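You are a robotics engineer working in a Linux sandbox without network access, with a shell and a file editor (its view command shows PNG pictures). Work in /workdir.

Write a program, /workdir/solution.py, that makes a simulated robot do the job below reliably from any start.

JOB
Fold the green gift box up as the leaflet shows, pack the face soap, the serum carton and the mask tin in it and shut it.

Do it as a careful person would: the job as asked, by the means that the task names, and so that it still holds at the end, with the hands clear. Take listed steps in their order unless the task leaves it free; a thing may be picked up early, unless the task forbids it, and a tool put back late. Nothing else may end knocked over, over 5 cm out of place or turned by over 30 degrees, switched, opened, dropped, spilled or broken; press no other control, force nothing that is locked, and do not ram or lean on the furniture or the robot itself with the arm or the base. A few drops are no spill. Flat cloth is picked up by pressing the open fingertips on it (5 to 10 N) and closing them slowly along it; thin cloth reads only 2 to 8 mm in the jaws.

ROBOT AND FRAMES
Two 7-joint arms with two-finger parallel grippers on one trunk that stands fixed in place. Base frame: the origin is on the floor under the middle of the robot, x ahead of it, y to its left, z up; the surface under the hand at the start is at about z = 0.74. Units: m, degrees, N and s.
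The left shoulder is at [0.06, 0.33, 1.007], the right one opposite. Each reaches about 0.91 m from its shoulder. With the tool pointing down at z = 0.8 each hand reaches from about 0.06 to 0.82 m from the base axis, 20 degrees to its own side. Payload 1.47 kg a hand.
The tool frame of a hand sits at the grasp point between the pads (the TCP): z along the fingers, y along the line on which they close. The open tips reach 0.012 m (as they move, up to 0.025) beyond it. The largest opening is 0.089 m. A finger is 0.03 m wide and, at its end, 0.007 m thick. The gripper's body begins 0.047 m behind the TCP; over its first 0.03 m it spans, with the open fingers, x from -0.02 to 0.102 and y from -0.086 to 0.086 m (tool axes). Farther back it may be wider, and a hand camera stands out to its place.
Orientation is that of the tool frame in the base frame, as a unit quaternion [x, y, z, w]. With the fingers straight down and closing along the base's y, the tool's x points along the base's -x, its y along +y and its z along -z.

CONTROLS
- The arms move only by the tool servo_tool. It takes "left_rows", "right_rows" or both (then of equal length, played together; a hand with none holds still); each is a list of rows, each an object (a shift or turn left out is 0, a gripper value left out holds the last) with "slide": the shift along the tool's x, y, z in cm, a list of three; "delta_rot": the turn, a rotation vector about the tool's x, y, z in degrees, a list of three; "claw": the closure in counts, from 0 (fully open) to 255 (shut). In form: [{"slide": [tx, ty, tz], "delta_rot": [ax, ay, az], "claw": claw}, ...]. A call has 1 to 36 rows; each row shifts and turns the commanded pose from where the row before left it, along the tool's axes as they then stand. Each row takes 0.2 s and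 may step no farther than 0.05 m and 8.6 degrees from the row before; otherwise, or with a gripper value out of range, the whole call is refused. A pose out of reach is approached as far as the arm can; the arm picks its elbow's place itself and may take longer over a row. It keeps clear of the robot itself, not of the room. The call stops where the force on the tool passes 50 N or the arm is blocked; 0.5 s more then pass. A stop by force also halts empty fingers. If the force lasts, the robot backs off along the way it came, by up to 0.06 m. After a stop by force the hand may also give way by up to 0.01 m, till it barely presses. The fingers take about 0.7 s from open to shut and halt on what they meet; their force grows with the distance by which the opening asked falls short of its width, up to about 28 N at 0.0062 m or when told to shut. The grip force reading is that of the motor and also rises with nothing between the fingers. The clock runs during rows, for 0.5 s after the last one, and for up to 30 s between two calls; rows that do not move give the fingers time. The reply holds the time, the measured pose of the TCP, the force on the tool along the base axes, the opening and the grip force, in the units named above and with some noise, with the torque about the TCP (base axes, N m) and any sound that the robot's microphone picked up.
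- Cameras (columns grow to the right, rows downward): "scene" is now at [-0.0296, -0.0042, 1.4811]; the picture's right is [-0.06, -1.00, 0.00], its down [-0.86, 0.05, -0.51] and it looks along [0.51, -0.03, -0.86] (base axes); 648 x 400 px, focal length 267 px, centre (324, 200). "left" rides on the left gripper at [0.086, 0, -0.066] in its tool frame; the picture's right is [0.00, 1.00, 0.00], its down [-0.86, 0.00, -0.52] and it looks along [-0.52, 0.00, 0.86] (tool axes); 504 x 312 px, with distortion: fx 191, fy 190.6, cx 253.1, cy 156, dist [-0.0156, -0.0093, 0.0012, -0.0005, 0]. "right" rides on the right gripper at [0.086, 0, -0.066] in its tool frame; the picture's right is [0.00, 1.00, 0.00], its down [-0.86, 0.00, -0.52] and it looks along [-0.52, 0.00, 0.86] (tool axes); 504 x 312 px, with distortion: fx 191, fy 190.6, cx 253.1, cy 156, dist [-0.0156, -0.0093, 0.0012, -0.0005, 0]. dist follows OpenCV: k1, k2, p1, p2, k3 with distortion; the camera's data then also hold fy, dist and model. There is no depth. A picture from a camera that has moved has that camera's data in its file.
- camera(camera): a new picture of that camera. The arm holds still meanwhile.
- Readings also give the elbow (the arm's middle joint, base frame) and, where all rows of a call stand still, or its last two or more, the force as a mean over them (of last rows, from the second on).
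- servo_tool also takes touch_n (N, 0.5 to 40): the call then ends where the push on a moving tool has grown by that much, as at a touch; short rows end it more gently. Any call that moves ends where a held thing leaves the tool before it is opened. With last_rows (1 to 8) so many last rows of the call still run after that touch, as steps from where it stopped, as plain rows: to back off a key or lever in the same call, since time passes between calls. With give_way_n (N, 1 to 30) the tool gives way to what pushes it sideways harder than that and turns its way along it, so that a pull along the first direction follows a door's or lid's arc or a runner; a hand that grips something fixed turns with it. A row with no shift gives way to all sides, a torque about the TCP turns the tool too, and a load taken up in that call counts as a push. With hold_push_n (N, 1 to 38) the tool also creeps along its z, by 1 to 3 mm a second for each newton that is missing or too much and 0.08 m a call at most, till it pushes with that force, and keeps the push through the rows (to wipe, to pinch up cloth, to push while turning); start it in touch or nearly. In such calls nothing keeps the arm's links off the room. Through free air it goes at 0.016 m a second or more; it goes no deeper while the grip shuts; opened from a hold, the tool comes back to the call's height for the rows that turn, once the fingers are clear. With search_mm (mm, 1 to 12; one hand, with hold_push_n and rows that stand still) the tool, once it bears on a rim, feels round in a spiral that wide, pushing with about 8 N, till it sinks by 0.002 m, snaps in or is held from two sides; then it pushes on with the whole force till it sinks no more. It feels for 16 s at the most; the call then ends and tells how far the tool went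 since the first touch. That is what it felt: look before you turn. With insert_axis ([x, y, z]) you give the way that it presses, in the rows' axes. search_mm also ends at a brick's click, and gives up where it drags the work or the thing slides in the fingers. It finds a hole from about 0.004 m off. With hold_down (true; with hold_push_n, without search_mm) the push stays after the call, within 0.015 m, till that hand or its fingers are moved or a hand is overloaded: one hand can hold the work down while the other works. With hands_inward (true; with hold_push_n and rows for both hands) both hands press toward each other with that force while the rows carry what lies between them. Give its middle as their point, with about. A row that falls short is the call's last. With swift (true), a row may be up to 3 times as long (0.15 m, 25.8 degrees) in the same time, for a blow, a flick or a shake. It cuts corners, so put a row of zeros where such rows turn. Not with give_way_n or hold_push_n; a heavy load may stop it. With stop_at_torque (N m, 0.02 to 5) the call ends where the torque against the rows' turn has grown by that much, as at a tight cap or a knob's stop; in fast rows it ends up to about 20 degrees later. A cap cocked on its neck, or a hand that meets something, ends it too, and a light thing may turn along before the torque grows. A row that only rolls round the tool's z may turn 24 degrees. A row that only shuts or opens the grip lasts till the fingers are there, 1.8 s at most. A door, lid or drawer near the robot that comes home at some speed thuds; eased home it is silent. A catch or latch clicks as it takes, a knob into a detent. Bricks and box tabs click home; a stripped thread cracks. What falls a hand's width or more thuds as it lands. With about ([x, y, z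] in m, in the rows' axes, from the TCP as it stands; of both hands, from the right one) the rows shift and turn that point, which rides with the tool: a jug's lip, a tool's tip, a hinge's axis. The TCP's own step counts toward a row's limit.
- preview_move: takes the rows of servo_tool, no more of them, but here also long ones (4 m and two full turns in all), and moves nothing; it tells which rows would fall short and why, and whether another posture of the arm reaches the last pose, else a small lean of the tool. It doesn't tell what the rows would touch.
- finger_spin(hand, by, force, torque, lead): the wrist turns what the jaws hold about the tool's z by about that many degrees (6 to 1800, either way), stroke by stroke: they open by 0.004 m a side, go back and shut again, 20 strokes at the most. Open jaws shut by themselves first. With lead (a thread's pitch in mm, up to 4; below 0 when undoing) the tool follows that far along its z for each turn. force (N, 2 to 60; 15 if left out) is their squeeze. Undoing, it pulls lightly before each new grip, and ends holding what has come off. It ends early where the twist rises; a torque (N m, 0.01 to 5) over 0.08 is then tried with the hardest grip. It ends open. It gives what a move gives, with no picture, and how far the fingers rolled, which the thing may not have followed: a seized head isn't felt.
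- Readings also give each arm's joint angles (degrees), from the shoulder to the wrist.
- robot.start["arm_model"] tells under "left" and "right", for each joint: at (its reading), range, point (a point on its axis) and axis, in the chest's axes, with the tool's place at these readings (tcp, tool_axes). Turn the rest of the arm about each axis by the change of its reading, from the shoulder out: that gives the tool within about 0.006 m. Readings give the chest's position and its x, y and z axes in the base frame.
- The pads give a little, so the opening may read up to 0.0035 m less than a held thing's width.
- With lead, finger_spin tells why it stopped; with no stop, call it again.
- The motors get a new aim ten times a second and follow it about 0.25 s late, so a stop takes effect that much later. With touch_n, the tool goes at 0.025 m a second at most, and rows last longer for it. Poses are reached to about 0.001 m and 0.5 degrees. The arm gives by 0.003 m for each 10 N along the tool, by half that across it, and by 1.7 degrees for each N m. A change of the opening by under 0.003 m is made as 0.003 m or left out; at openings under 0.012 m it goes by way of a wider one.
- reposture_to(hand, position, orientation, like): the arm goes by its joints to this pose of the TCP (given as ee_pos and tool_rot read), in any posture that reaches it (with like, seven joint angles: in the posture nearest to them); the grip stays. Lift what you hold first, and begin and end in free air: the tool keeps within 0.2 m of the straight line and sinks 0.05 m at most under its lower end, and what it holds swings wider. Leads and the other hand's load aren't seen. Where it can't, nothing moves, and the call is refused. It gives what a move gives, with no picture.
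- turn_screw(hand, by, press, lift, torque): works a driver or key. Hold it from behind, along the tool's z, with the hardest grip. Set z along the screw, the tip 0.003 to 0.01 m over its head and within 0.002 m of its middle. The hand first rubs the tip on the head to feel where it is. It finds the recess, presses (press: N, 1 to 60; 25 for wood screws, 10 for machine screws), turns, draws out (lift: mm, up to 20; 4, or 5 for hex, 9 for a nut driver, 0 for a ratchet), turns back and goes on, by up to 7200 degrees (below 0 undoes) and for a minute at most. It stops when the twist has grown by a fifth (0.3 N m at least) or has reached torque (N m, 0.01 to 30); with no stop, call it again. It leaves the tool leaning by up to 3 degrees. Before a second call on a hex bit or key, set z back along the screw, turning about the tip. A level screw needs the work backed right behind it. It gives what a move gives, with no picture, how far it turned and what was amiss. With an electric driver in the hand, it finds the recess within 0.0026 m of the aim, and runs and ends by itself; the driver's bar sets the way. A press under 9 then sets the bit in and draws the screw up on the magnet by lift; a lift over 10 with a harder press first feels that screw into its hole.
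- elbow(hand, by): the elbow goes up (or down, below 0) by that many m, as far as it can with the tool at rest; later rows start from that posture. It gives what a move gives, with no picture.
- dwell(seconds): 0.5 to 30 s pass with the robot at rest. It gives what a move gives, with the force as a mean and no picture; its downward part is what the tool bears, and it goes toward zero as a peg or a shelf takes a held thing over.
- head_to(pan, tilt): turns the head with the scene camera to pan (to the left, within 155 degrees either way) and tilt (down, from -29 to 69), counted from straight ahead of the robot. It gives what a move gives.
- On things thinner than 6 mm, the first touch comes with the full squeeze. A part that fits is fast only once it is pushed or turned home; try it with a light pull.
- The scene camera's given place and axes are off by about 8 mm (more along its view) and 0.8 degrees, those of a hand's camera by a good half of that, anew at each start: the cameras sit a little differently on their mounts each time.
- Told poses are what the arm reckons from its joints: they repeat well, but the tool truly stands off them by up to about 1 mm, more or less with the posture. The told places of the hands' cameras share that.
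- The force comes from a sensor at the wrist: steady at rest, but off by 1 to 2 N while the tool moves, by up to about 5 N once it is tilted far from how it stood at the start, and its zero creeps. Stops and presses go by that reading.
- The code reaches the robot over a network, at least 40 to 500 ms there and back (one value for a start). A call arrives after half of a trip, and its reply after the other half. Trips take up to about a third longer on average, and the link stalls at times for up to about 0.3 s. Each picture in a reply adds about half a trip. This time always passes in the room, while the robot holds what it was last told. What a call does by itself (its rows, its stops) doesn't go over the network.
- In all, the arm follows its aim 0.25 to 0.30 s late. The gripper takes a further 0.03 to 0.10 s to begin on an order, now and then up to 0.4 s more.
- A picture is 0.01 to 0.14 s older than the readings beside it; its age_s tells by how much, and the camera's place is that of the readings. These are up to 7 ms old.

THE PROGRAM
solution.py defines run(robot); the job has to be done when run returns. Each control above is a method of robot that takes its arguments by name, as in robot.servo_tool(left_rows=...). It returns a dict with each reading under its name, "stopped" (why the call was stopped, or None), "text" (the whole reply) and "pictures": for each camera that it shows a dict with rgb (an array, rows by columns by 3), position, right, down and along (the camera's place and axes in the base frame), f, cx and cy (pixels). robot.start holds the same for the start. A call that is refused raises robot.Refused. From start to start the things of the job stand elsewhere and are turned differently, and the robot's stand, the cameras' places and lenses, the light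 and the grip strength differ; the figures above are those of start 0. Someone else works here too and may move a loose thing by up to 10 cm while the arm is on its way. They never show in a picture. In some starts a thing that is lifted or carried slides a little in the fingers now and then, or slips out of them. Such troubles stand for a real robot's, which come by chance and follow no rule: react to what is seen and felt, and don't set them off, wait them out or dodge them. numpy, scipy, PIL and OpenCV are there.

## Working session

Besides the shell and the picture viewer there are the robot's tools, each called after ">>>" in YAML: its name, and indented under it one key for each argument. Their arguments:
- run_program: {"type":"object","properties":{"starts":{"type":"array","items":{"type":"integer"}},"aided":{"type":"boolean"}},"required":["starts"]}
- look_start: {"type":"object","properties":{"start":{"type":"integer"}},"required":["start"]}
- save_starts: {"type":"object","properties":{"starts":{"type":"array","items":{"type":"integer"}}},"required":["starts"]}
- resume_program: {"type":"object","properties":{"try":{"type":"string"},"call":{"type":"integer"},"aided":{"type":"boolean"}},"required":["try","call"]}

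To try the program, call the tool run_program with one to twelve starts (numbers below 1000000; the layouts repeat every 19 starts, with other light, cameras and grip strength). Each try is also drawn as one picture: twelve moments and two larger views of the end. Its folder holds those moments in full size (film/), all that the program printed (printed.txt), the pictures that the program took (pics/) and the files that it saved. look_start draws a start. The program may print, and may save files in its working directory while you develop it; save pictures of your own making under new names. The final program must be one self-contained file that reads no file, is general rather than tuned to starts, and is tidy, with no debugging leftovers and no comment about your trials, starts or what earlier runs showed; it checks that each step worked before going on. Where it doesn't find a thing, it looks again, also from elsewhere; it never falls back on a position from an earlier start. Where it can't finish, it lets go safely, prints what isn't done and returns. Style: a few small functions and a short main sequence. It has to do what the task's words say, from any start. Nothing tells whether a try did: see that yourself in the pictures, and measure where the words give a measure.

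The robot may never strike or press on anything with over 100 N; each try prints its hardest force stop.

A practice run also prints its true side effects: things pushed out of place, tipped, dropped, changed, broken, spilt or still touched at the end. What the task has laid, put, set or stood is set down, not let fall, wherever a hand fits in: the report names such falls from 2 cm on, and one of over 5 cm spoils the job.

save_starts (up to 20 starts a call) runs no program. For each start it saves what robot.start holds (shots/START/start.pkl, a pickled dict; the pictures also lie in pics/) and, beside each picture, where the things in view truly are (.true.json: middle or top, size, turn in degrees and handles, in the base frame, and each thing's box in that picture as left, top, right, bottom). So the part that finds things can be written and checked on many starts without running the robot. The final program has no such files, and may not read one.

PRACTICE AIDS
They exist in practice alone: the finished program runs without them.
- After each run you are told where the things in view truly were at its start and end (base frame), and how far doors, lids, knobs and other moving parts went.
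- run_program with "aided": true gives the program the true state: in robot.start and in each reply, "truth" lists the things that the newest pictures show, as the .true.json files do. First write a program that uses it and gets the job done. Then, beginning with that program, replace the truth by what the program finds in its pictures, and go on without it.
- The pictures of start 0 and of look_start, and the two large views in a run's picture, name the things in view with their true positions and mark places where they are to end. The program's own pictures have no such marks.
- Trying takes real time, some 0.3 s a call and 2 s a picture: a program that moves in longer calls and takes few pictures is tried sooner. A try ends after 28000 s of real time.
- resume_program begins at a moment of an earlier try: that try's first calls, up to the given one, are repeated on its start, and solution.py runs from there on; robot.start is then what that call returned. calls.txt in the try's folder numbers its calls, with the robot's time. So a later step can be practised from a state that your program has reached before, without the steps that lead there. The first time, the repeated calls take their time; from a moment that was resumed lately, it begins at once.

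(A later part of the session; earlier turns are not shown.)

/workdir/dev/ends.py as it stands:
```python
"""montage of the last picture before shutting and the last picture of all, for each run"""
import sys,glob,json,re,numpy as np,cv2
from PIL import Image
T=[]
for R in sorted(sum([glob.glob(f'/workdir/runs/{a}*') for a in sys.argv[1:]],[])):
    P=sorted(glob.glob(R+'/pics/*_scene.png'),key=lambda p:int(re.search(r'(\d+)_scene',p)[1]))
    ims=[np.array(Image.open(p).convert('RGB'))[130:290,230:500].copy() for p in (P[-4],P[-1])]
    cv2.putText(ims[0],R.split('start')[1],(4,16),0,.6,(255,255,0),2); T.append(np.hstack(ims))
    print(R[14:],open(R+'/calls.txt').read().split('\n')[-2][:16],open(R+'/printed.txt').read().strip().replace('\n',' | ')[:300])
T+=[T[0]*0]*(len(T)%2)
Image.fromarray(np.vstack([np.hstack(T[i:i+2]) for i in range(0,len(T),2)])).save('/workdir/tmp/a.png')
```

>>> run_program:
  starts: [46,47,48,49,50,51,52,53,54,55]

```text
start 46: the program ran to its end; ended at 1104 s after 454 calls; force stops 0; side effects: none; picture: runs/077_start46/film.png
truly, at the start (base frame, m): green gift box middle [0.404, 0.211, 0.741], turned 8.0 degrees; face soap middle [0.299, -0.158, 0.754], turned -90.0 degrees; green gift box inside top [0.403, 0.213, 0.743], turned 8.0 degrees; serum carton middle [0.384, -0.167, 0.755], turned -101.0 degrees; mask tin middle [0.468, -0.176, 0.754], turned -96.0 degrees; white goods tray middle [0.384, -0.167, 0.745], turned -96.0 degrees; green gift box inner wall middle [0.427, 0.043, 0.741], turned to -0.0 degrees (shut 90.0, open 0.0); green gift box wall top middle [0.423, 0.071, 0.741], turned to -0.0 degrees (shut 90.0, open 0.0); green gift box front wall middle [0.419, 0.1, 0.741], turned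 to -0.0 degrees (shut 90.0, open 0.0); green gift box right side middle [0.525, 0.228, 0.741], turned to 0.0 degrees (shut 90.0, open 0.0); green gift box back wall middle [0.388, 0.322, 0.741], turned to -0.0 degrees (shut 90.0, open 0.0); green gift box left side middle [0.283, 0.194, 0.741], turned to 0.0 degrees (shut 90.0, open 0.0); green gift box left front ear middle [0.298, 0.083, 0.741], turned to -0.0 degrees (shut 90.0, open 0.0); green gift box right front ear middle [0.54, 0.116, 0.741], turned to -0.0 degrees (shut 90.0, open 0.0); green gift box right back ear middle [0.509, 0.338, 0.741], turned to 0.0 degrees (shut 90.0, open 0.0); green gift box left back ear middle [0.268, 0.305, 0.741], turned to 0.0 degrees (shut 90.0, open 0.0)
truly, at the end (base frame, m): towel middle [0.622, -0.388, 0.761], its own corners [[0.533, -0.357, 0.743], [0.656, -0.432, 0.743], [0.766, -0.408, 0.743], [0.54, -0.32, 0.743]], 26% lying open; white goods tray middle [0.384, -0.167, 0.745], turned -96.0 degrees; green gift box wall top middle [0.399, -0.047, 0.793], turned to 90.0 degrees (shut 90.0, open 0.0); green gift box front wall middle [0.399, -0.05, 0.767], turned to 89.4 degrees (shut 90.0, open 0.0); green gift box inner wall middle [0.398, -0.043, 0.767], turned to 89.2 degrees (shut 90.0, open 0.0); green gift box lid flap middle [0.398, -0.038, 0.767], turned to 86.0 degrees (shut 90.0, open 0.0); green gift box right side middle [0.493, 0.039, 0.767], turned to 90.1 degrees (shut 90.0, open 0.0); green gift box right lid wing middle [0.486, 0.043, 0.771], turned to 97.2 degrees (shut 90.0, open 0.0); green gift box lid middle [0.397, 0.044, 0.79], turned to 93.8 degrees (shut 90.0, open 0.0); green gift box left lid wing middle [0.307, 0.039, 0.771], turned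 to 96.4 degrees (shut 90.0, open 0.0); green gift box left side middle [0.3, 0.035, 0.767], turned to 90.1 degrees (shut 90.0, open 0.0); green gift box back wall middle [0.395, 0.124, 0.767], turned to 87.6 degrees (shut 90.0, open 0.0); gift box leaflet middle [0.708, 0.211, 0.873], turned -89.0 degrees
truly, parts that move: green gift box inner wall turns from 90 (shut) to 0 (open) degrees: -0 at the start, -0 to 134.7 on the way, 89.2 at the end; green gift box wall top turns from 90 (shut) to 0 (open) degrees: -0 at the start, -0 to 95 on the way, 90 at the end; green gift box front wall turns from 90 (shut) to 0 (open) degrees: -0 at the start, -0 to 90.7 on the way, 89.4 at the end; green gift box right side turns from 90 (shut) to 0 (open) degrees: 0 at the start, 0 to 159.1 on the way, 90.1 at the end; green gift box back wall turns from 90 (shut) to 0 (open) degrees: -0 at the start, -1.9 to 90.5 on the way, 87.6 at the end; green gift box left side turns from 90 (shut) to 0 (open) degrees: 0 at the start, 0 to 159.5 on the way, 90.1 at the end; green gift box left front ear turns from 90 (shut) to 0 (open) degrees: -0 at the start, -66.8 to 157.5 on the way, 89.6 at the end; green gift box right front ear turns from 90 (shut) to 0 (open) degrees: -0 at the start, -72.6 to 160 on the way, 89.6 at the end

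start 47: the program ran to its end; ended at 1008 s after 452 calls; force stops 0; side effects: none; picture: runs/077_start47/film.png
truly, at the start (base frame, m): green gift box middle [0.507, 0.128, 0.741], turned 4.0 degrees; face soap middle [0.436, -0.239, 0.754], turned -83.0 degrees; green gift box inside top [0.507, 0.13, 0.743], turned 4.0 degrees; serum carton middle [0.521, -0.238, 0.755], turned -94.0 degrees; mask tin middle [0.606, -0.238, 0.754], turned -89.0 degrees; white goods tray middle [0.521, -0.238, 0.745], turned -89.0 degrees; green gift box left side middle [0.385, 0.12, 0.741], turned to 0.0 degrees (shut 90.0, open 0.0); green gift box front wall middle [0.514, 0.016, 0.741], turned to -0.0 degrees (shut 90.0, open 0.0); green gift box left front ear middle [0.393, 0.008, 0.741], turned to -0.0 degrees (shut 90.0, open 0.0); green gift box wall top middle [0.516, -0.013, 0.741], turned to -0.0 degrees (shut 90.0, open 0.0); green gift box back wall middle [0.5, 0.24, 0.741], turned to -0.0 degrees (shut 90.0, open 0.0); green gift box left back ear middle [0.379, 0.232, 0.741], turned to 0.0 degrees (shut 90.0, open 0.0); green gift box inner wall middle [0.518, -0.041, 0.741], turned to -0.0 degrees (shut 90.0, open 0.0); green gift box right side middle [0.629, 0.136, 0.741], turned to 0.0 degrees (shut 90.0, open 0.0); green gift box right front ear middle [0.636, 0.023, 0.741], turned to -0.0 degrees (shut 90.0, open 0.0); green gift box right back ear middle [0.622, 0.247, 0.741], turned to 0.0 degrees (shut 90.0, open 0.0)
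truly, at the end (base frame, m): white goods tray middle [0.521, -0.238, 0.745], turned -89.0 degrees; green gift box wall top middle [0.47, -0.06, 0.792], turned to 91.9 degrees (shut 90.0, open 0.0); green gift box front wall middle [0.47, -0.063, 0.767], turned to 89.4 degrees (shut 90.0, open 0.0); green gift box inner wall middle [0.47, -0.056, 0.767], turned to 87.3 degrees (shut 90.0, open 0.0); green gift box lid flap middle [0.47, -0.052, 0.768], turned to 86.1 degrees (shut 90.0, open 0.0); green gift box lid middle [0.468, 0.031, 0.791], turned to 93.6 degrees (shut 90.0, open 0.0); green gift box right side middle [0.564, 0.026, 0.767], turned to 89.8 degrees (shut 90.0, open 0.0); green gift box right lid wing middle [0.557, 0.03, 0.771], turned to 96.4 degrees (shut 90.0, open 0.0); towel middle [0.722, -0.438, 0.761], its own corners [[0.633, -0.406, 0.743], [0.756, -0.481, 0.743], [0.867, -0.458, 0.743], [0.64, -0.37, 0.743]], 26% lying open; green gift box left lid wing middle [0.378, 0.026, 0.771], turned to 96.2 degrees (shut 90.0, open 0.0); green gift box left side middle [0.371, 0.021, 0.767], turned to 89.8 degrees (shut 90.0, open 0.0); green gift box back wall middle [0.466, 0.111, 0.767], turned to 87.6 degrees (shut 90.0, open 0.0)
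truly, parts that move: green gift box left side turns from 90 (shut) to 0 (open) degrees: 0 at the start, 0 to 158.9 on the way, 89.8 at the end; green gift box front wall turns from 90 (shut) to 0 (open) degrees: -0 at the start, -0 to 90.5 on the way, 89.4 at the end; green gift box left front ear turns from 90 (shut) to 0 (open) degrees: -0 at the start, -64.2 to 154.5 on the way, 89.6 at the end; green gift box wall top turns from 90 (shut) to 0 (open) degrees: -0 at the start, -0 to 97 on the way, 91.9 at the end; green gift box back wall turns from 90 (shut) to 0 (open) degrees: -0 at the start, -2.1 to 90.5 on the way, 87.6 at the end; green gift box left back ear turns from 90 (shut) to 0 (open) degrees: 0 at the start, -71.9 to 159.3 on the way, 89.5 at the end; green gift box inner wall turns from 90 (shut) to 0 (open) degrees: -0 at the start, -0 to 109.5 on the way, 87.3 at the end; green gift box right side turns from 90 (shut) to 0 (open) degrees: 0 at the start, 0 to 159.2 on the way, 89.8 at the end

start 48: the program ran to its end; ended at 1031 s after 457 calls; force stops 0; side effects: none; picture: runs/077_start48/film.png
truly, at the start (base frame, m): green gift box middle [0.45, 0.153, 0.741], turned 33.0 degrees; face soap middle [0.338, -0.244, 0.754], turned -82.0 degrees; green gift box inside top [0.449, 0.155, 0.743], turned 33.0 degrees; serum carton middle [0.423, -0.241, 0.755], turned -93.0 degrees; mask tin middle [0.508, -0.239, 0.754], turned -88.0 degrees; green gift box front wall middle [0.512, 0.059, 0.741], turned to -0.0 degrees (shut 90.0, open 0.0); green gift box wall top middle [0.527, 0.035, 0.741], turned to -0.0 degrees (shut 90.0, open 0.0); green gift box left front ear middle [0.41, -0.008, 0.741], turned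 to -0.0 degrees (shut 90.0, open 0.0); green gift box inner wall middle [0.543, 0.012, 0.741], turned to -0.0 degrees (shut 90.0, open 0.0); green gift box left side middle [0.348, 0.086, 0.741], turned to 0.0 degrees (shut 90.0, open 0.0); green gift box right front ear middle [0.614, 0.126, 0.741], turned to -0.0 degrees (shut 90.0, open 0.0); green gift box right side middle [0.552, 0.22, 0.741], turned to 0.0 degrees (shut 90.0, open 0.0); white goods tray middle [0.423, -0.241, 0.745], turned -88.0 degrees; green gift box back wall middle [0.388, 0.247, 0.741], turned to -0.0 degrees (shut 90.0, open 0.0); green gift box left back ear middle [0.287, 0.18, 0.741], turned to 0.0 degrees (shut 90.0, open 0.0); green gift box right back ear middle [0.491, 0.314, 0.741], turned to 0.0 degrees (shut 90.0, open 0.0)
truly, at the end (base frame, m): white goods tray middle [0.423, -0.241, 0.745], turned -88.0 degrees; green gift box wall top middle [0.417, -0.057, 0.793], turned to 90.3 degrees (shut 90.0, open 0.0); green gift box front wall middle [0.417, -0.061, 0.767], turned to 89.4 degrees (shut 90.0, open 0.0); green gift box inner wall middle [0.417, -0.053, 0.767], turned to 88.9 degrees (shut 90.0, open 0.0); green gift box lid flap middle [0.417, -0.049, 0.766], turned to 85.6 degrees (shut 90.0, open 0.0); towel middle [0.672, -0.438, 0.761], its own corners [[0.583, -0.406, 0.743], [0.706, -0.481, 0.743], [0.817, -0.458, 0.743], [0.59, -0.37, 0.743]], 26% lying open; green gift box right side middle [0.512, 0.028, 0.767], turned to 89.6 degrees (shut 90.0, open 0.0); green gift box right lid wing middle [0.505, 0.033, 0.77], turned to 96.3 degrees (shut 90.0, open 0.0); green gift box lid middle [0.415, 0.033, 0.79], turned to 94.2 degrees (shut 90.0, open 0.0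); green gift box left lid wing middle [0.325, 0.028, 0.77], turned to 96.3 degrees (shut 90.0, open 0.0); green gift box left side middle [0.318, 0.024, 0.767], turned to 89.6 degrees (shut 90.0, open 0.0); green gift box back wall middle [0.413, 0.114, 0.767], turned to 87.7 degrees (shut 90.0, open 0.0)
truly, parts that move: green gift box front wall turns from 90 (shut) to 0 (open) degrees: -0 at the start, -0 to 90.6 on the way, 89.4 at the end; green gift box wall top turns from 90 (shut) to 0 (open) degrees: -0 at the start, -0 to 94.8 on the way, 90.3 at the end; green gift box left front ear turns from 90 (shut) to 0 (open) degrees: -0 at the start, -67 to 158.7 on the way, 89.6 at the end; green gift box inner wall turns from 90 (shut) to 0 (open) degrees: -0 at the start, -0 to 129.8 on the way, 88.9 at the end; green gift box left side turns from 90 (shut) to 0 (open) degrees: 0 at the start, 0 to 159.6 on the way, 89.6 at the end; green gift box right front ear turns from 90 (shut) to 0 (open) degrees: -0 at the start, -72.5 to 159.7 on the way, 89.6 at the end; green gift box right side turns from 90 (shut) to 0 (open) degrees: 0 at the start, 0 to 159.1 on the way, 89.6 at the end; green gift box back wall turns from 90 (shut) to 0 (open) degrees: -0 at the start, -2 to 90.5 on the way, 87.7 at the end

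start 49: the program ran to its end; ended at 955 s after 450 calls; force stops 0; side effects: none; picture: runs/077_start49/film.png
truly, at the start (base frame, m): green gift box middle [0.396, 0.205, 0.741], turned 9.0 degrees; face soap middle [0.324, -0.144, 0.754], turned -81.0 degrees; green gift box inside top [0.395, 0.206, 0.743], turned 9.0 degrees; serum carton middle [0.409, -0.14, 0.755], turned -92.0 degrees; mask tin middle [0.494, -0.135, 0.754], turned -87.0 degrees; green gift box front wall middle [0.412, 0.094, 0.741], turned to -0.0 degrees (shut 90.0, open 0.0); green gift box wall top middle [0.417, 0.065, 0.741], turned to -0.0 degrees (shut 90.0, open 0.0); green gift box right front ear middle [0.533, 0.112, 0.741], turned to -0.0 degrees (shut 90.0, open 0.0); green gift box right side middle [0.517, 0.223, 0.741], turned to 0.0 degrees (shut 90.0, open 0.0); green gift box inner wall middle [0.421, 0.037, 0.741], turned to -0.0 degrees (shut 90.0, open 0.0); green gift box left front ear middle [0.292, 0.075, 0.741], turned to -0.0 degrees (shut 90.0, open 0.0); green gift box left side middle [0.275, 0.186, 0.741], turned to 0.0 degrees (shut 90.0, open 0.0); green gift box back wall middle [0.379, 0.316, 0.741], turned to -0.0 degrees (shut 90.0, open 0.0); white goods tray middle [0.409, -0.14, 0.745], turned -87.0 degrees; green gift box right back ear middle [0.5, 0.333, 0.741], turned to 0.0 degrees (shut 90.0, open 0.0); gift box leaflet middle [0.737, 0.222, 0.873], turned -92.0 degrees
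truly, at the end (base frame, m): white goods tray middle [0.409, -0.14, 0.745], turned -87.0 degrees; towel middle [0.622, -0.388, 0.761], its own corners [[0.533, -0.356, 0.743], [0.656, -0.431, 0.743], [0.766, -0.408, 0.743], [0.54, -0.32, 0.743]], 26% lying open; green gift box wall top middle [0.421, -0.025, 0.793], turned to 90.0 degrees (shut 90.0, open 0.0); green gift box inner wall middle [0.421, -0.021, 0.767], turned to 89.3 degrees (shut 90.0, open 0.0); green gift box lid flap middle [0.42, -0.016, 0.767], turned to 86.0 degrees (shut 90.0, open 0.0); green gift box right side middle [0.514, 0.063, 0.767], turned to 89.6 degrees (shut 90.0, open 0.0); green gift box right lid wing middle [0.507, 0.067, 0.771], turned to 97.2 degrees (shut 90.0, open 0.0); green gift box lid middle [0.417, 0.066, 0.79], turned to 93.7 degrees (shut 90.0, open 0.0); green gift box left lid wing middle [0.327, 0.06, 0.771], turned to 95.9 degrees (shut 90.0, open 0.0); green gift box left side middle [0.321, 0.055, 0.767], turned to 89.6 degrees (shut 90.0, open 0.0)
truly, parts that move: green gift box front wall turns from 90 (shut) to 0 (open) degrees: -0 at the start, -0 to 90.5 on the way, 89.4 at the end; green gift box wall top turns from 90 (shut) to 0 (open) degrees: -0 at the start, -0 to 94.9 on the way, 90 at the end; green gift box right front ear turns from 90 (shut) to 0 (open) degrees: -0 at the start, -72.2 to 158.9 on the way, 89.6 at the end; green gift box right side turns from 90 (shut) to 0 (open) degrees: 0 at the start, 0 to 159 on the way, 89.6 at the end; green gift box inner wall turns from 90 (shut) to 0 (open) degrees: -0 at the start, -0 to 128.3 on the way, 89.3 at the end; green gift box left front ear turns from 90 (shut) to 0 (open) degrees: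 -0 at the start, -67.9 to 158.9 on the way, 89.6 at the end; green gift box left side turns from 90 (shut) to 0 (open) degrees: 0 at the start, 0 to 159.7 on the way, 89.6 at the end; green gift box back wall turns from 90 (shut) to 0 (open) degrees: -0 at the start, -1.8 to 90.5 on the way, 87.6 at the end

start 50: the program ran to its end; ended at 1014 s after 454 calls; force stops 0; side effects: none; picture: runs/077_start50/film.png
truly, at the start (base frame, m): green gift box middle [0.397, 0.253, 0.741], turned -14.0 degrees; face soap middle [0.294, -0.146, 0.754], turned -78.0 degrees; green gift box inside top [0.398, 0.255, 0.743], turned -14.0 degrees; serum carton middle [0.378, -0.137, 0.755], turned -89.0 degrees; mask tin middle [0.463, -0.129, 0.754], turned -84.0 degrees; white goods tray middle [0.378, -0.137, 0.745], turned -84.0 degrees; green gift box front wall middle [0.37, 0.144, 0.741], turned to -0.0 degrees (shut 90.0, open 0.0); green gift box right side middle [0.516, 0.223, 0.741], turned to 0.0 degrees (shut 90.0, open 0.0); green gift box wall top middle [0.362, 0.116, 0.741], turned to -0.0 degrees (shut 90.0, open 0.0); green gift box right front ear middle [0.488, 0.114, 0.741], turned to -0.0 degrees (shut 90.0, open 0.0); green gift box left side middle [0.279, 0.283, 0.741], turned to 0.0 degrees (shut 90.0, open 0.0); green gift box back wall middle [0.425, 0.362, 0.741], turned to -0.0 degrees (shut 90.0, open 0.0); green gift box inner wall middle [0.355, 0.089, 0.741], turned to -0.0 degrees (shut 90.0, open 0.0); green gift box left front ear middle [0.251, 0.174, 0.741], turned to -0.0 degrees (shut 90.0, open 0.0); towel middle [0.622, -0.338, 0.761], its own corners [[0.533, -0.306, 0.743], [0.656, -0.381, 0.743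], [0.766, -0.358, 0.743], [0.54, -0.27, 0.743]], 26% lying open; green gift box right back ear middle [0.543, 0.331, 0.741], turned to 0.0 degrees (shut 90.0, open 0.0)
truly, at the end (base frame, m): towel middle [0.622, -0.338, 0.761], its own corners [[0.533, -0.306, 0.743], [0.656, -0.381, 0.743], [0.766, -0.358, 0.743], [0.54, -0.27, 0.743]], 26% lying open; white goods tray middle [0.378, -0.137, 0.745], turned -84.0 degrees; green gift box wall top middle [0.425, -0.02, 0.792], turned to 91.8 degrees (shut 90.0, open 0.0); green gift box inner wall middle [0.425, -0.016, 0.767], turned to 87.4 degrees (shut 90.0, open 0.0); green gift box lid flap middle [0.425, -0.012, 0.768], turned to 86.2 degrees (shut 90.0, open 0.0); green gift box right side middle [0.52, 0.065, 0.767], turned to 89.8 degrees (shut 90.0, open 0.0); green gift box right lid wing middle [0.513, 0.069, 0.771], turned to 96.6 degrees (shut 90.0, open 0.0); green gift box lid middle [0.423, 0.07, 0.791], turned to 93.6 degrees (shut 90.0, open 0.0); green gift box left lid wing middle [0.334, 0.066, 0.771], turned to 96.1 degrees (shut 90.0, open 0.0); green gift box left side middle [0.327, 0.062, 0.767], turned to 89.8 degrees (shut 90.0, open 0.0)
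truly, parts that move: green gift box front wall turns from 90 (shut) to 0 (open) degrees: -0 at the start, -0 to 90.4 on the way, 89.4 at the end; green gift box right side turns from 90 (shut) to 0 (open) degrees: 0 at the start, 0 to 159.6 on the way, 89.8 at the end; green gift box wall top turns from 90 (shut) to 0 (open) degrees: -0 at the start, -0 to 95.3 on the way, 91.8 at the end; green gift box right front ear turns from 90 (shut) to 0 (open) degrees: -0 at the start, -74 to 160.1 on the way, 89.6 at the end; green gift box left side turns from 90 (shut) to 0 (open) degrees: 0 at the start, 0 to 159.3 on the way, 89.8 at the end; green gift box back wall turns from 90 (shut) to 0 (open) degrees: -0 at the start, -1.9 to 90.5 on the way, 87.6 at the end; green gift box inner wall turns from 90 (shut) to 0 (open) degrees: -0 at the start, -0 to 109 on the way, 87.4 at the end; green gift box left front ear turns from 90 (shut) to 0 (open) degrees: -0 at the start, -66.9 to 157.4 on the way, 89.6 at the end

start 51: the program ran to its end; ended at 1067 s after 460 calls; force stops 0; side effects: none; picture: runs/077_start51/film.png
truly, at the start (base frame, m): green gift box middle [0.399, 0.258, 0.741], turned 20.0 degrees; face soap middle [0.33, -0.109, 0.754], turned -89.0 degrees; green gift box inside top [0.398, 0.259, 0.743], turned 20.0 degrees; serum carton middle [0.414, -0.116, 0.755], turned -100.0 degrees; mask tin middle [0.499, -0.124, 0.754], turned -95.0 degrees; green gift box right side middle [0.514, 0.299, 0.741], turned to 0.0 degrees (shut 90.0, open 0.0); green gift box back wall middle [0.361, 0.363, 0.741], turned to -0.0 degrees (shut 90.0, open 0.0); green gift box right back ear middle [0.476, 0.404, 0.741],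 turned to 0.0 degrees (shut 90.0, open 0.0); green gift box front wall middle [0.437, 0.152, 0.741], turned to -0.0 degrees (shut 90.0, open 0.0); green gift box right front ear middle [0.552, 0.193, 0.741], turned to -0.0 degrees (shut 90.0, open 0.0); green gift box wall top middle [0.446, 0.125, 0.741], turned to -0.0 degrees (shut 90.0, open 0.0); green gift box inner wall middle [0.456, 0.098, 0.741], turned to -0.0 degrees (shut 90.0, open 0.0); green gift box left side middle [0.284, 0.216, 0.741], turned to 0.0 degrees (shut 90.0, open 0.0); white goods tray middle [0.414, -0.116, 0.745], turned -95.0 degrees; green gift box left back ear middle [0.246, 0.322, 0.741], turned to 0.0 degrees (shut 90.0, open 0.0); green gift box left front ear middle [0.322, 0.11, 0.741], turned to -0.0 degrees (shut 90.0, open 0.0)
truly, at the end (base frame, m): towel middle [0.622, -0.338, 0.761], its own corners [[0.533, -0.306, 0.743], [0.656, -0.381, 0.743], [0.766, -0.358, 0.743], [0.54, -0.27, 0.743]], 26% lying open; white goods tray middle [0.414, -0.116, 0.745], turned -95.0 degrees; green gift box wall top middle [0.424, -0.005, 0.792], turned to 91.3 degrees (shut 90.0, open 0.0); green gift box inner wall middle [0.424, -0.001, 0.767], turned to 87.9 degrees (shut 90.0, open 0.0); green gift box lid flap middle [0.424, 0.003, 0.769], turned to 86.4 degrees (shut 90.0, open 0.0); green gift box right side middle [0.52, 0.08, 0.767], turned to 89.6 degrees (shut 90.0, open 0.0); green gift box right lid wing middle [0.513, 0.084, 0.771], turned to 95.6 degrees (shut 90.0, open 0.0); green gift box lid middle [0.423, 0.085, 0.791], turned to 93.3 degrees (shut 90.0, open 0.0); green gift box back wall middle [0.422, 0.166, 0.767], turned to 87.6 degrees (shut 90.0, open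 0.0); green gift box left lid wing middle [0.333, 0.081, 0.771], turned to 96.1 degrees (shut 90.0, open 0.0); green gift box left side middle [0.327, 0.077, 0.767], turned to 89.6 degrees (shut 90.0, open 0.0); gift box leaflet middle [0.757, 0.278, 0.873], turned -90.0 degrees
truly, parts that move: green gift box right side turns from 90 (shut) to 0 (open) degrees: 0 at the start, 0 to 159.8 on the way, 89.6 at the end; green gift box back wall turns from 90 (shut) to 0 (open) degrees: -0 at the start, -1.7 to 90.5 on the way, 87.6 at the end; green gift box right back ear turns from 90 (shut) to 0 (open) degrees: 0 at the start, -74.3 to 160.3 on the way, 89.5 at the end; green gift box front wall turns from 90 (shut) to 0 (open) degrees: -0 at the start, -0 to 90.4 on the way, 89.4 at the end; green gift box right front ear turns from 90 (shut) to 0 (open) degrees: -0 at the start, -74.7 to 158.6 on the way, 89.6 at the end; green gift box wall top turns from 90 (shut) to 0 (open) degrees: -0 at the start, -0 to 95 on the way, 91.3 at the end; green gift box inner wall turns from 90 (shut) to 0 (open) degrees: -0 at the start, -0 to 110.7 on the way, 87.9 at the end; green gift box left side turns from 90 (shut) to 0 (open) degrees: 0 at the start, 0 to 158.1 on the way, 89.6 at the end

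start 52: the program ran to its end; ended at 1140 s after 458 calls; force stops 0; side effects: none; picture: runs/077_start52/film.png
truly, at the start (base frame, m): green gift box middle [0.449, 0.279, 0.741], turned 15.0 degrees; face soap middle [0.336, -0.047, 0.754], turned -95.0 degrees; green gift box inside top [0.449, 0.281, 0.743], turned 15.0 degrees; serum carton middle [0.42, -0.063, 0.755], turned -106.0 degrees; mask tin middle [0.503, -0.08, 0.754], turned -101.0 degrees; white goods tray middle [0.42, -0.063, 0.745], turned -101.0 degrees; green gift box back wall middle [0.419, 0.387, 0.741], turned to -0.0 degrees (shut 90.0, open 0.0); green gift box inner wall middle [0.495, 0.116, 0.741], turned to -0.0 degrees (shut 90.0, open 0.0); green gift box left side middle [0.332, 0.246, 0.741], turned to 0.0 degrees (shut 90.0, open 0.0); green gift box left back ear middle [0.302, 0.354, 0.741], turned to 0.0 degrees (shut 90.0, open 0.0); green gift box wall top middle [0.487, 0.143, 0.741], turned to -0.0 degrees (shut 90.0, open 0.0); green gift box right side middle [0.567, 0.312, 0.741], turned to 0.0 degrees (shut 90.0, open 0.0); green gift box front wall middle [0.479, 0.171, 0.741], turned to -0.0 degrees (shut 90.0, open 0.0); green gift box right back ear middle [0.537, 0.419, 0.741], turned to 0.0 degrees (shut 90.0, open 0.0); green gift box left front ear middle [0.362, 0.138, 0.741], turned to -0.0 degrees (shut 90.0, open 0.0); green gift box lid middle [0.391, 0.49, 0.741], turned to 0.0 degrees (shut 90.0, open 0.0)
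truly, at the end (base frame, m): towel middle [0.672, -0.288, 0.761], its own corners [[0.583, -0.256, 0.743], [0.706, -0.331, 0.743], [0.816, -0.308, 0.743], [0.59, -0.22, 0.743]], 26% lying open; white goods tray middle [0.42, -0.063, 0.745], turned -101.0 degrees; green gift box wall top middle [0.425, 0.064, 0.792], turned to 91.6 degrees (shut 90.0, open 0.0); green gift box front wall middle [0.425, 0.061, 0.767], turned to 89.4 degrees (shut 90.0, open 0.0); green gift box lid flap middle [0.425, 0.072, 0.767], turned to 85.7 degrees (shut 90.0, open 0.0); green gift box lid middle [0.423, 0.154, 0.79], turned to 94.0 degrees (shut 90.0, open 0.0); green gift box left lid wing middle [0.334, 0.15, 0.77], turned to 97.2 degrees (shut 90.0, open 0.0); green gift box left side middle [0.327, 0.145, 0.767], turned to 89.8 degrees (shut 90.0, open 0.0); green gift box right lid wing middle [0.513, 0.154, 0.77], turned to 96.4 degrees (shut 90.0, open 0.0); green gift box right side middle [0.52, 0.15, 0.767], turned to 89.8 degrees (shut 90.0, open 0.0)
truly, parts that move: green gift box back wall turns from 90 (shut) to 0 (open) degrees: -0 at the start, -1.5 to 90.5 on the way, 87.7 at the end; green gift box inner wall turns from 90 (shut) to 0 (open) degrees: -0 at the start, -0 to 109.5 on the way, 87.6 at the end; green gift box left side turns from 90 (shut) to 0 (open) degrees: 0 at the start, 0 to 159.4 on the way, 89.8 at the end; green gift box left back ear turns from 90 (shut) to 0 (open) degrees: 0 at the start, -73.4 to 159.8 on the way, 89.5 at the end; green gift box wall top turns from 90 (shut) to 0 (open) degrees: -0 at the start, -0 to 95 on the way, 91.6 at the end; green gift box right side turns from 90 (shut) to 0 (open) degrees: 0 at the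 start, 0 to 159.3 on the way, 89.8 at the end; green gift box front wall turns from 90 (shut) to 0 (open) degrees: -0 at the start, -0 to 90.3 on the way, 89.4 at the end; green gift box right back ear turns from 90 (shut) to 0 (open) degrees: 0 at the start, -70.3 to 158.5 on the way, 89.5 at the end

start 53: the program ran to its end; ended at 964 s after 450 calls; force stops 0; side effects: none; picture: runs/077_start53/film.png
truly, at the start (base frame, m): green gift box middle [0.461, 0.164, 0.741], turned -19.0 degrees; face soap middle [0.374, -0.209, 0.754], turned -89.0 degrees; green gift box inside top [0.462, 0.166, 0.743], turned -19.0 degrees; serum carton middle [0.459, -0.216, 0.755], turned -100.0 degrees; mask tin middle [0.544, -0.222, 0.754], turned -95.0 degrees; white goods tray middle [0.459, -0.216, 0.745], turned -95.0 degrees; green gift box back wall middle [0.498, 0.27, 0.741], turned to -0.0 degrees (shut 90.0, open 0.0); green gift box right side middle [0.577, 0.124, 0.741], turned to 0.0 degrees (shut 90.0, open 0.0); green gift box right back ear middle [0.613, 0.23, 0.741], turned to 0.0 degrees (shut 90.0, open 0.0); green gift box left side middle [0.346, 0.204, 0.741], turned to 0.0 degrees (shut 90.0, open 0.0); green gift box left back ear middle [0.383, 0.31, 0.741], turned to 0.0 degrees (shut 90.0, open 0.0); green gift box lid middle [0.533, 0.371, 0.741], turned to 0.0 degrees (shut 90.0, open 0.0); green gift box front wall middle [0.424, 0.058, 0.741], turned to -0.0 degrees (shut 90.0, open 0.0); green gift box right lid wing middle [0.64, 0.338, 0.741], turned to 0.0 degrees (shut 90.0, open 0.0); green gift box wall top middle [0.415, 0.031, 0.741], turned to -0.0 degrees (shut 90.0, open 0.0); towel middle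 [0.672, -0.438, 0.761], its own corners [[0.583, -0.406, 0.743], [0.706, -0.481, 0.743], [0.817, -0.458, 0.743], [0.59, -0.37, 0.743]], 26% lying open
truly, at the end (base frame, m): green gift box middle [0.419, 0.024, 0.741], turned 1.0 degrees; white goods tray middle [0.459, -0.216, 0.745], turned -95.0 degrees; green gift box wall top middle [0.42, -0.06, 0.792], turned to 90.6 degrees (shut 90.0, open 0.0); green gift box front wall middle [0.42, -0.063, 0.767], turned to 89.4 degrees (shut 90.0, open 0.0); green gift box inner wall middle [0.42, -0.056, 0.767], turned to 88.6 degrees (shut 90.0, open 0.0); green gift box lid flap middle [0.42, -0.052, 0.765], turned to 85.4 degrees (shut 90.0, open 0.0); green gift box right side middle [0.515, 0.025, 0.767], turned to 89.6 degrees (shut 90.0, open 0.0); towel middle [0.672, -0.438, 0.761], its own corners [[0.583, -0.406, 0.743], [0.706, -0.481, 0.743], [0.817, -0.458, 0.743], [0.59, -0.37, 0.743]], 26% lying open; green gift box right lid wing middle [0.508, 0.029, 0.77], turned to 96.8 degrees (shut 90.0, open 0.0); green gift box lid middle [0.419, 0.031, 0.79], turned to 94.4 degrees (shut 90.0, open 0.0); green gift box left lid wing middle [0.329, 0.027, 0.77], turned to 95.7 degrees (shut 90.0, open 0.0); green gift box left side middle [0.322, 0.022, 0.767], turned to 89.6 degrees (shut 90.0, open 0.0); green gift box back wall middle [0.418, 0.111, 0.767], turned to 87.7 degrees (shut 90.0, open 0.0)
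truly, parts that move: green gift box back wall turns from 90 (shut) to 0 (open) degrees: -0 at the start, -2.2 to 90.5 on the way, 87.7 at the end; green gift box right side turns from 90 (shut) to 0 (open) degrees: 0 at the start, 0 to 159.3 on the way, 89.6 at the end; green gift box right back ear turns from 90 (shut) to 0 (open) degrees: 0 at the start, -70.2 to 160.6 on the way, 89.5 at the end; green gift box left side turns from 90 (shut) to 0 (open) degrees: 0 at the start, 0 to 158.6 on the way, 89.6 at the end; green gift box left back ear turns from 90 (shut) to 0 (open) degrees: 0 at the start, -71 to 157.9 on the way, 89.5 at the end; green gift box lid turns from 90 (shut) to 0 (open) degrees: 0 at the start, -2.3 to 94.4 on the way, 94.4 at the end; green gift box front wall turns from 90 (shut) to 0 (open) degrees: -0 at the start, -0 to 90.5 on the way, 89.4 at the end; green gift box right lid wing turns from 90 (shut) to 0 (open) degrees: 0 at the start, 0 to 162.5 on the way, 96.8 at the end

start 54: the program ran to its end; ended at 946 s after 450 calls; force stops 0; side effects: none; picture: runs/077_start54/film.png
truly, at the start (base frame, m): green gift box middle [0.447, 0.11, 0.741], turned 0.0 degrees; face soap middle [0.366, -0.236, 0.754], turned -90.0 degrees; green gift box inside top [0.447, 0.112, 0.743], turned 0.0 degrees; serum carton middle [0.45, -0.244, 0.755], turned -101.0 degrees; mask tin middle [0.535, -0.253, 0.754], turned -96.0 degrees; white goods tray middle [0.45, -0.244, 0.745], turned -96.0 degrees; green gift box front wall middle [0.448, -0.002, 0.741], turned to -0.0 degrees (shut 90.0, open 0.0); green gift box right side middle [0.569, 0.111, 0.741], turned to 0.0 degrees (shut 90.0, open 0.0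); green gift box back wall middle [0.446, 0.223, 0.741], turned to -0.0 degrees (shut 90.0, open 0.0); green gift box left side middle [0.325, 0.11, 0.741], turned to 0.0 degrees (shut 90.0, open 0.0); green gift box wall top middle [0.448, -0.031, 0.741], turned to -0.0 degrees (shut 90.0, open 0.0); green gift box right front ear middle [0.57, -0.001, 0.741], turned to -0.0 degrees (shut 90.0, open 0.0); green gift box inner wall middle [0.448, -0.059, 0.741], turned to -0.0 degrees (shut 90.0, open 0.0); green gift box left front ear middle [0.326, -0.003, 0.741], turned to -0.0 degrees (shut 90.0, open 0.0); green gift box right back ear middle [0.568, 0.223, 0.741], turned to 0.0 degrees (shut 90.0, open 0.0); green gift box left back ear middle [0.324, 0.221, 0.741], turned to 0.0 degrees (shut 90.0, open 0.0)
truly, at the end (base frame, m): white goods tray middle [0.45, -0.244, 0.745], turned -96.0 degrees; green gift box wall top middle [0.43, -0.058, 0.792], turned to 91.4 degrees (shut 90.0, open 0.0); green gift box front wall middle [0.43, -0.062, 0.767], turned to 89.4 degrees (shut 90.0, open 0.0); green gift box inner wall middle [0.43, -0.055, 0.767], turned to 87.8 degrees (shut 90.0, open 0.0); green gift box lid flap middle [0.429, -0.05, 0.768], turned to 86.3 degrees (shut 90.0, open 0.0); green gift box right side middle [0.525, 0.027, 0.767], turned to 89.6 degrees (shut 90.0, open 0.0); green gift box right lid wing middle [0.517, 0.031, 0.771], turned to 96.8 degrees (shut 90.0, open 0.0); green gift box lid middle [0.428, 0.032, 0.791], turned to 93.5 degrees (shut 90.0, open 0.0); towel middle [0.672, -0.488, 0.761], its own corners [[0.583, -0.456, 0.743], [0.706, -0.531, 0.743], [0.817, -0.508, 0.743], [0.59, -0.42, 0.743]], 26% lying open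; green gift box left lid wing middle [0.338, 0.027, 0.771], turned to 97.3 degrees (shut 90.0, open 0.0); green gift box left side middle [0.331, 0.023, 0.767], turned to 89.6 degrees (shut 90.0, open 0.0); green gift box back wall middle [0.426, 0.113, 0.767], turned to 87.6 degrees (shut 90.0, open 0.0)
truly, parts that move: green gift box front wall turns from 90 (shut) to 0 (open) degrees: -0 at the start, -0 to 90.3 on the way, 89.4 at the end; green gift box right side turns from 90 (shut) to 0 (open) degrees: 0 at the start, 0 to 159.1 on the way, 89.6 at the end; green gift box back wall turns from 90 (shut) to 0 (open) degrees: -0 at the start, -2.2 to 90.5 on the way, 87.6 at the end; green gift box left side turns from 90 (shut) to 0 (open) degrees: 0 at the start, 0 to 158.4 on the way, 89.6 at the end; green gift box wall top turns from 90 (shut) to 0 (open) degrees: -0 at the start, -0 to 95 on the way, 91.4 at the end; green gift box right front ear turns from 90 (shut) to 0 (open) degrees: -0 at the start, -72.4 to 159.3 on the way, 89.6 at the end; green gift box inner wall turns from 90 (shut) to 0 (open) degrees: -0 at the start, -0 to 109.4 on the way, 87.8 at the end; green gift box left front ear turns from 90 (shut) to 0 (open) degrees: -0 at the start, -63.5 to 156.7 on the way, 89.6 at the end

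start 55: the program ran to its end; ended at 979 s after 452 calls; force stops 0; side effects: none; picture: runs/077_start55/film.png
truly, at the start (base frame, m): green gift box middle [0.413, 0.263, 0.741], turned -9.0 degrees; face soap middle [0.323, -0.139, 0.754], turned -69.0 degrees; green gift box inside top [0.413, 0.264, 0.743], turned -9.0 degrees; serum carton middle [0.405, -0.118, 0.755], turned -80.0 degrees; mask tin middle [0.487, -0.096, 0.754], turned -75.0 degrees; green gift box front wall middle [0.395, 0.152, 0.741], turned to -0.0 degrees (shut 90.0, open 0.0); green gift box wall top middle [0.39, 0.123, 0.741], turned to -0.0 degrees (shut 90.0, open 0.0); green gift box inner wall middle [0.386, 0.095, 0.741], turned to -0.0 degrees (shut 90.0, open 0.0); white goods tray middle [0.405, -0.118, 0.745], turned -75.0 degrees; green gift box right front ear middle [0.515, 0.132, 0.741], turned to -0.0 degrees (shut 90.0, open 0.0); green gift box right side middle [0.533, 0.243, 0.741], turned to 0.0 degrees (shut 90.0, open 0.0); green gift box left front ear middle [0.274, 0.171, 0.741], turned to -0.0 degrees (shut 90.0, open 0.0); green gift box left side middle [0.292, 0.282, 0.741], turned to 0.0 degrees (shut 90.0, open 0.0); green gift box back wall middle [0.43, 0.374, 0.741], turned to -0.0 degrees (shut 90.0, open 0.0); green gift box right back ear middle [0.551, 0.354, 0.741], turned to 0.0 degrees (shut 90.0, open 0.0); gift box leaflet middle [0.715, 0.269, 0.873], turned -103.0 degrees
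truly, at the end (base frame, m): towel middle [0.622, -0.338, 0.761], its own corners [[0.533, -0.307, 0.743], [0.656, -0.382, 0.743], [0.766, -0.358, 0.743], [0.54, -0.27, 0.743]], 26% lying open; white goods tray middle [0.405, -0.118, 0.745], turned -75.0 degrees; green gift box wall top middle [0.373, 0.008, 0.793], turned to 90.1 degrees (shut 90.0, open 0.0); green gift box inner wall middle [0.373, 0.012, 0.767], turned to 89.2 degrees (shut 90.0, open 0.0); green gift box lid flap middle [0.373, 0.016, 0.767], turned to 85.7 degrees (shut 90.0, open 0.0); green gift box back wall middle [0.368, 0.179, 0.767], turned to 87.6 degrees (shut 90.0, open 0.0); green gift box right side middle [0.467, 0.094, 0.767], turned to 89.6 degrees (shut 90.0, open 0.0); green gift box right lid wing middle [0.46, 0.098, 0.77], turned to 96.9 degrees (shut 90.0, open 0.0); gift box leaflet middle [0.715, 0.269, 0.873], turned -103.0 degrees; green gift box lid middle [0.371, 0.098, 0.79], turned to 93.9 degrees (shut 90.0, open 0.0)
truly, parts that move: green gift box front wall turns from 90 (shut) to 0 (open) degrees: -0 at the start, -0 to 90.6 on the way, 89.4 at the end; green gift box wall top turns from 90 (shut) to 0 (open) degrees: -0 at the start, -0 to 94.8 on the way, 90.1 at the end; green gift box inner wall turns from 90 (shut) to 0 (open) degrees: -0 at the start, -0 to 132.2 on the way, 89.2 at the end; green gift box right front ear turns from 90 (shut) to 0 (open) degrees: -0 at the start, -73.5 to 162 on the way, 89.6 at the end; green gift box right side turns from 90 (shut) to 0 (open) degrees: 0 at the start, 0 to 159.4 on the way, 89.6 at the end; green gift box left front ear turns from 90 (shut) to 0 (open) degrees: -0 at the start, -64.8 to 155.3 on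 the way, 89.6 at the end; green gift box left side turns from 90 (shut) to 0 (open) degrees: 0 at the start, 0 to 158.8 on the way, 89.6 at the end; green gift box back wall turns from 90 (shut) to 0 (open) degrees: -0 at the start, -1 to 90.5 on the way, 87.6 at the end
```

```bash
cd /workdir; python3 dev/ends.py 077
```

```text
077_start46 454 1103.5 s cam 
077_start47 452 1007.8 s cam 
077_start48 457 1030.9 s cam 
077_start49 450 954.5 s came 
077_start50 454 1013.7 s cam 
077_start51 460 1066.9 s cam 
077_start52 458 1140.0 s cam 
077_start53 450 964.0 s came 
077_start54 450 945.8 s came 
077_start55 452 978.8 s came 
```

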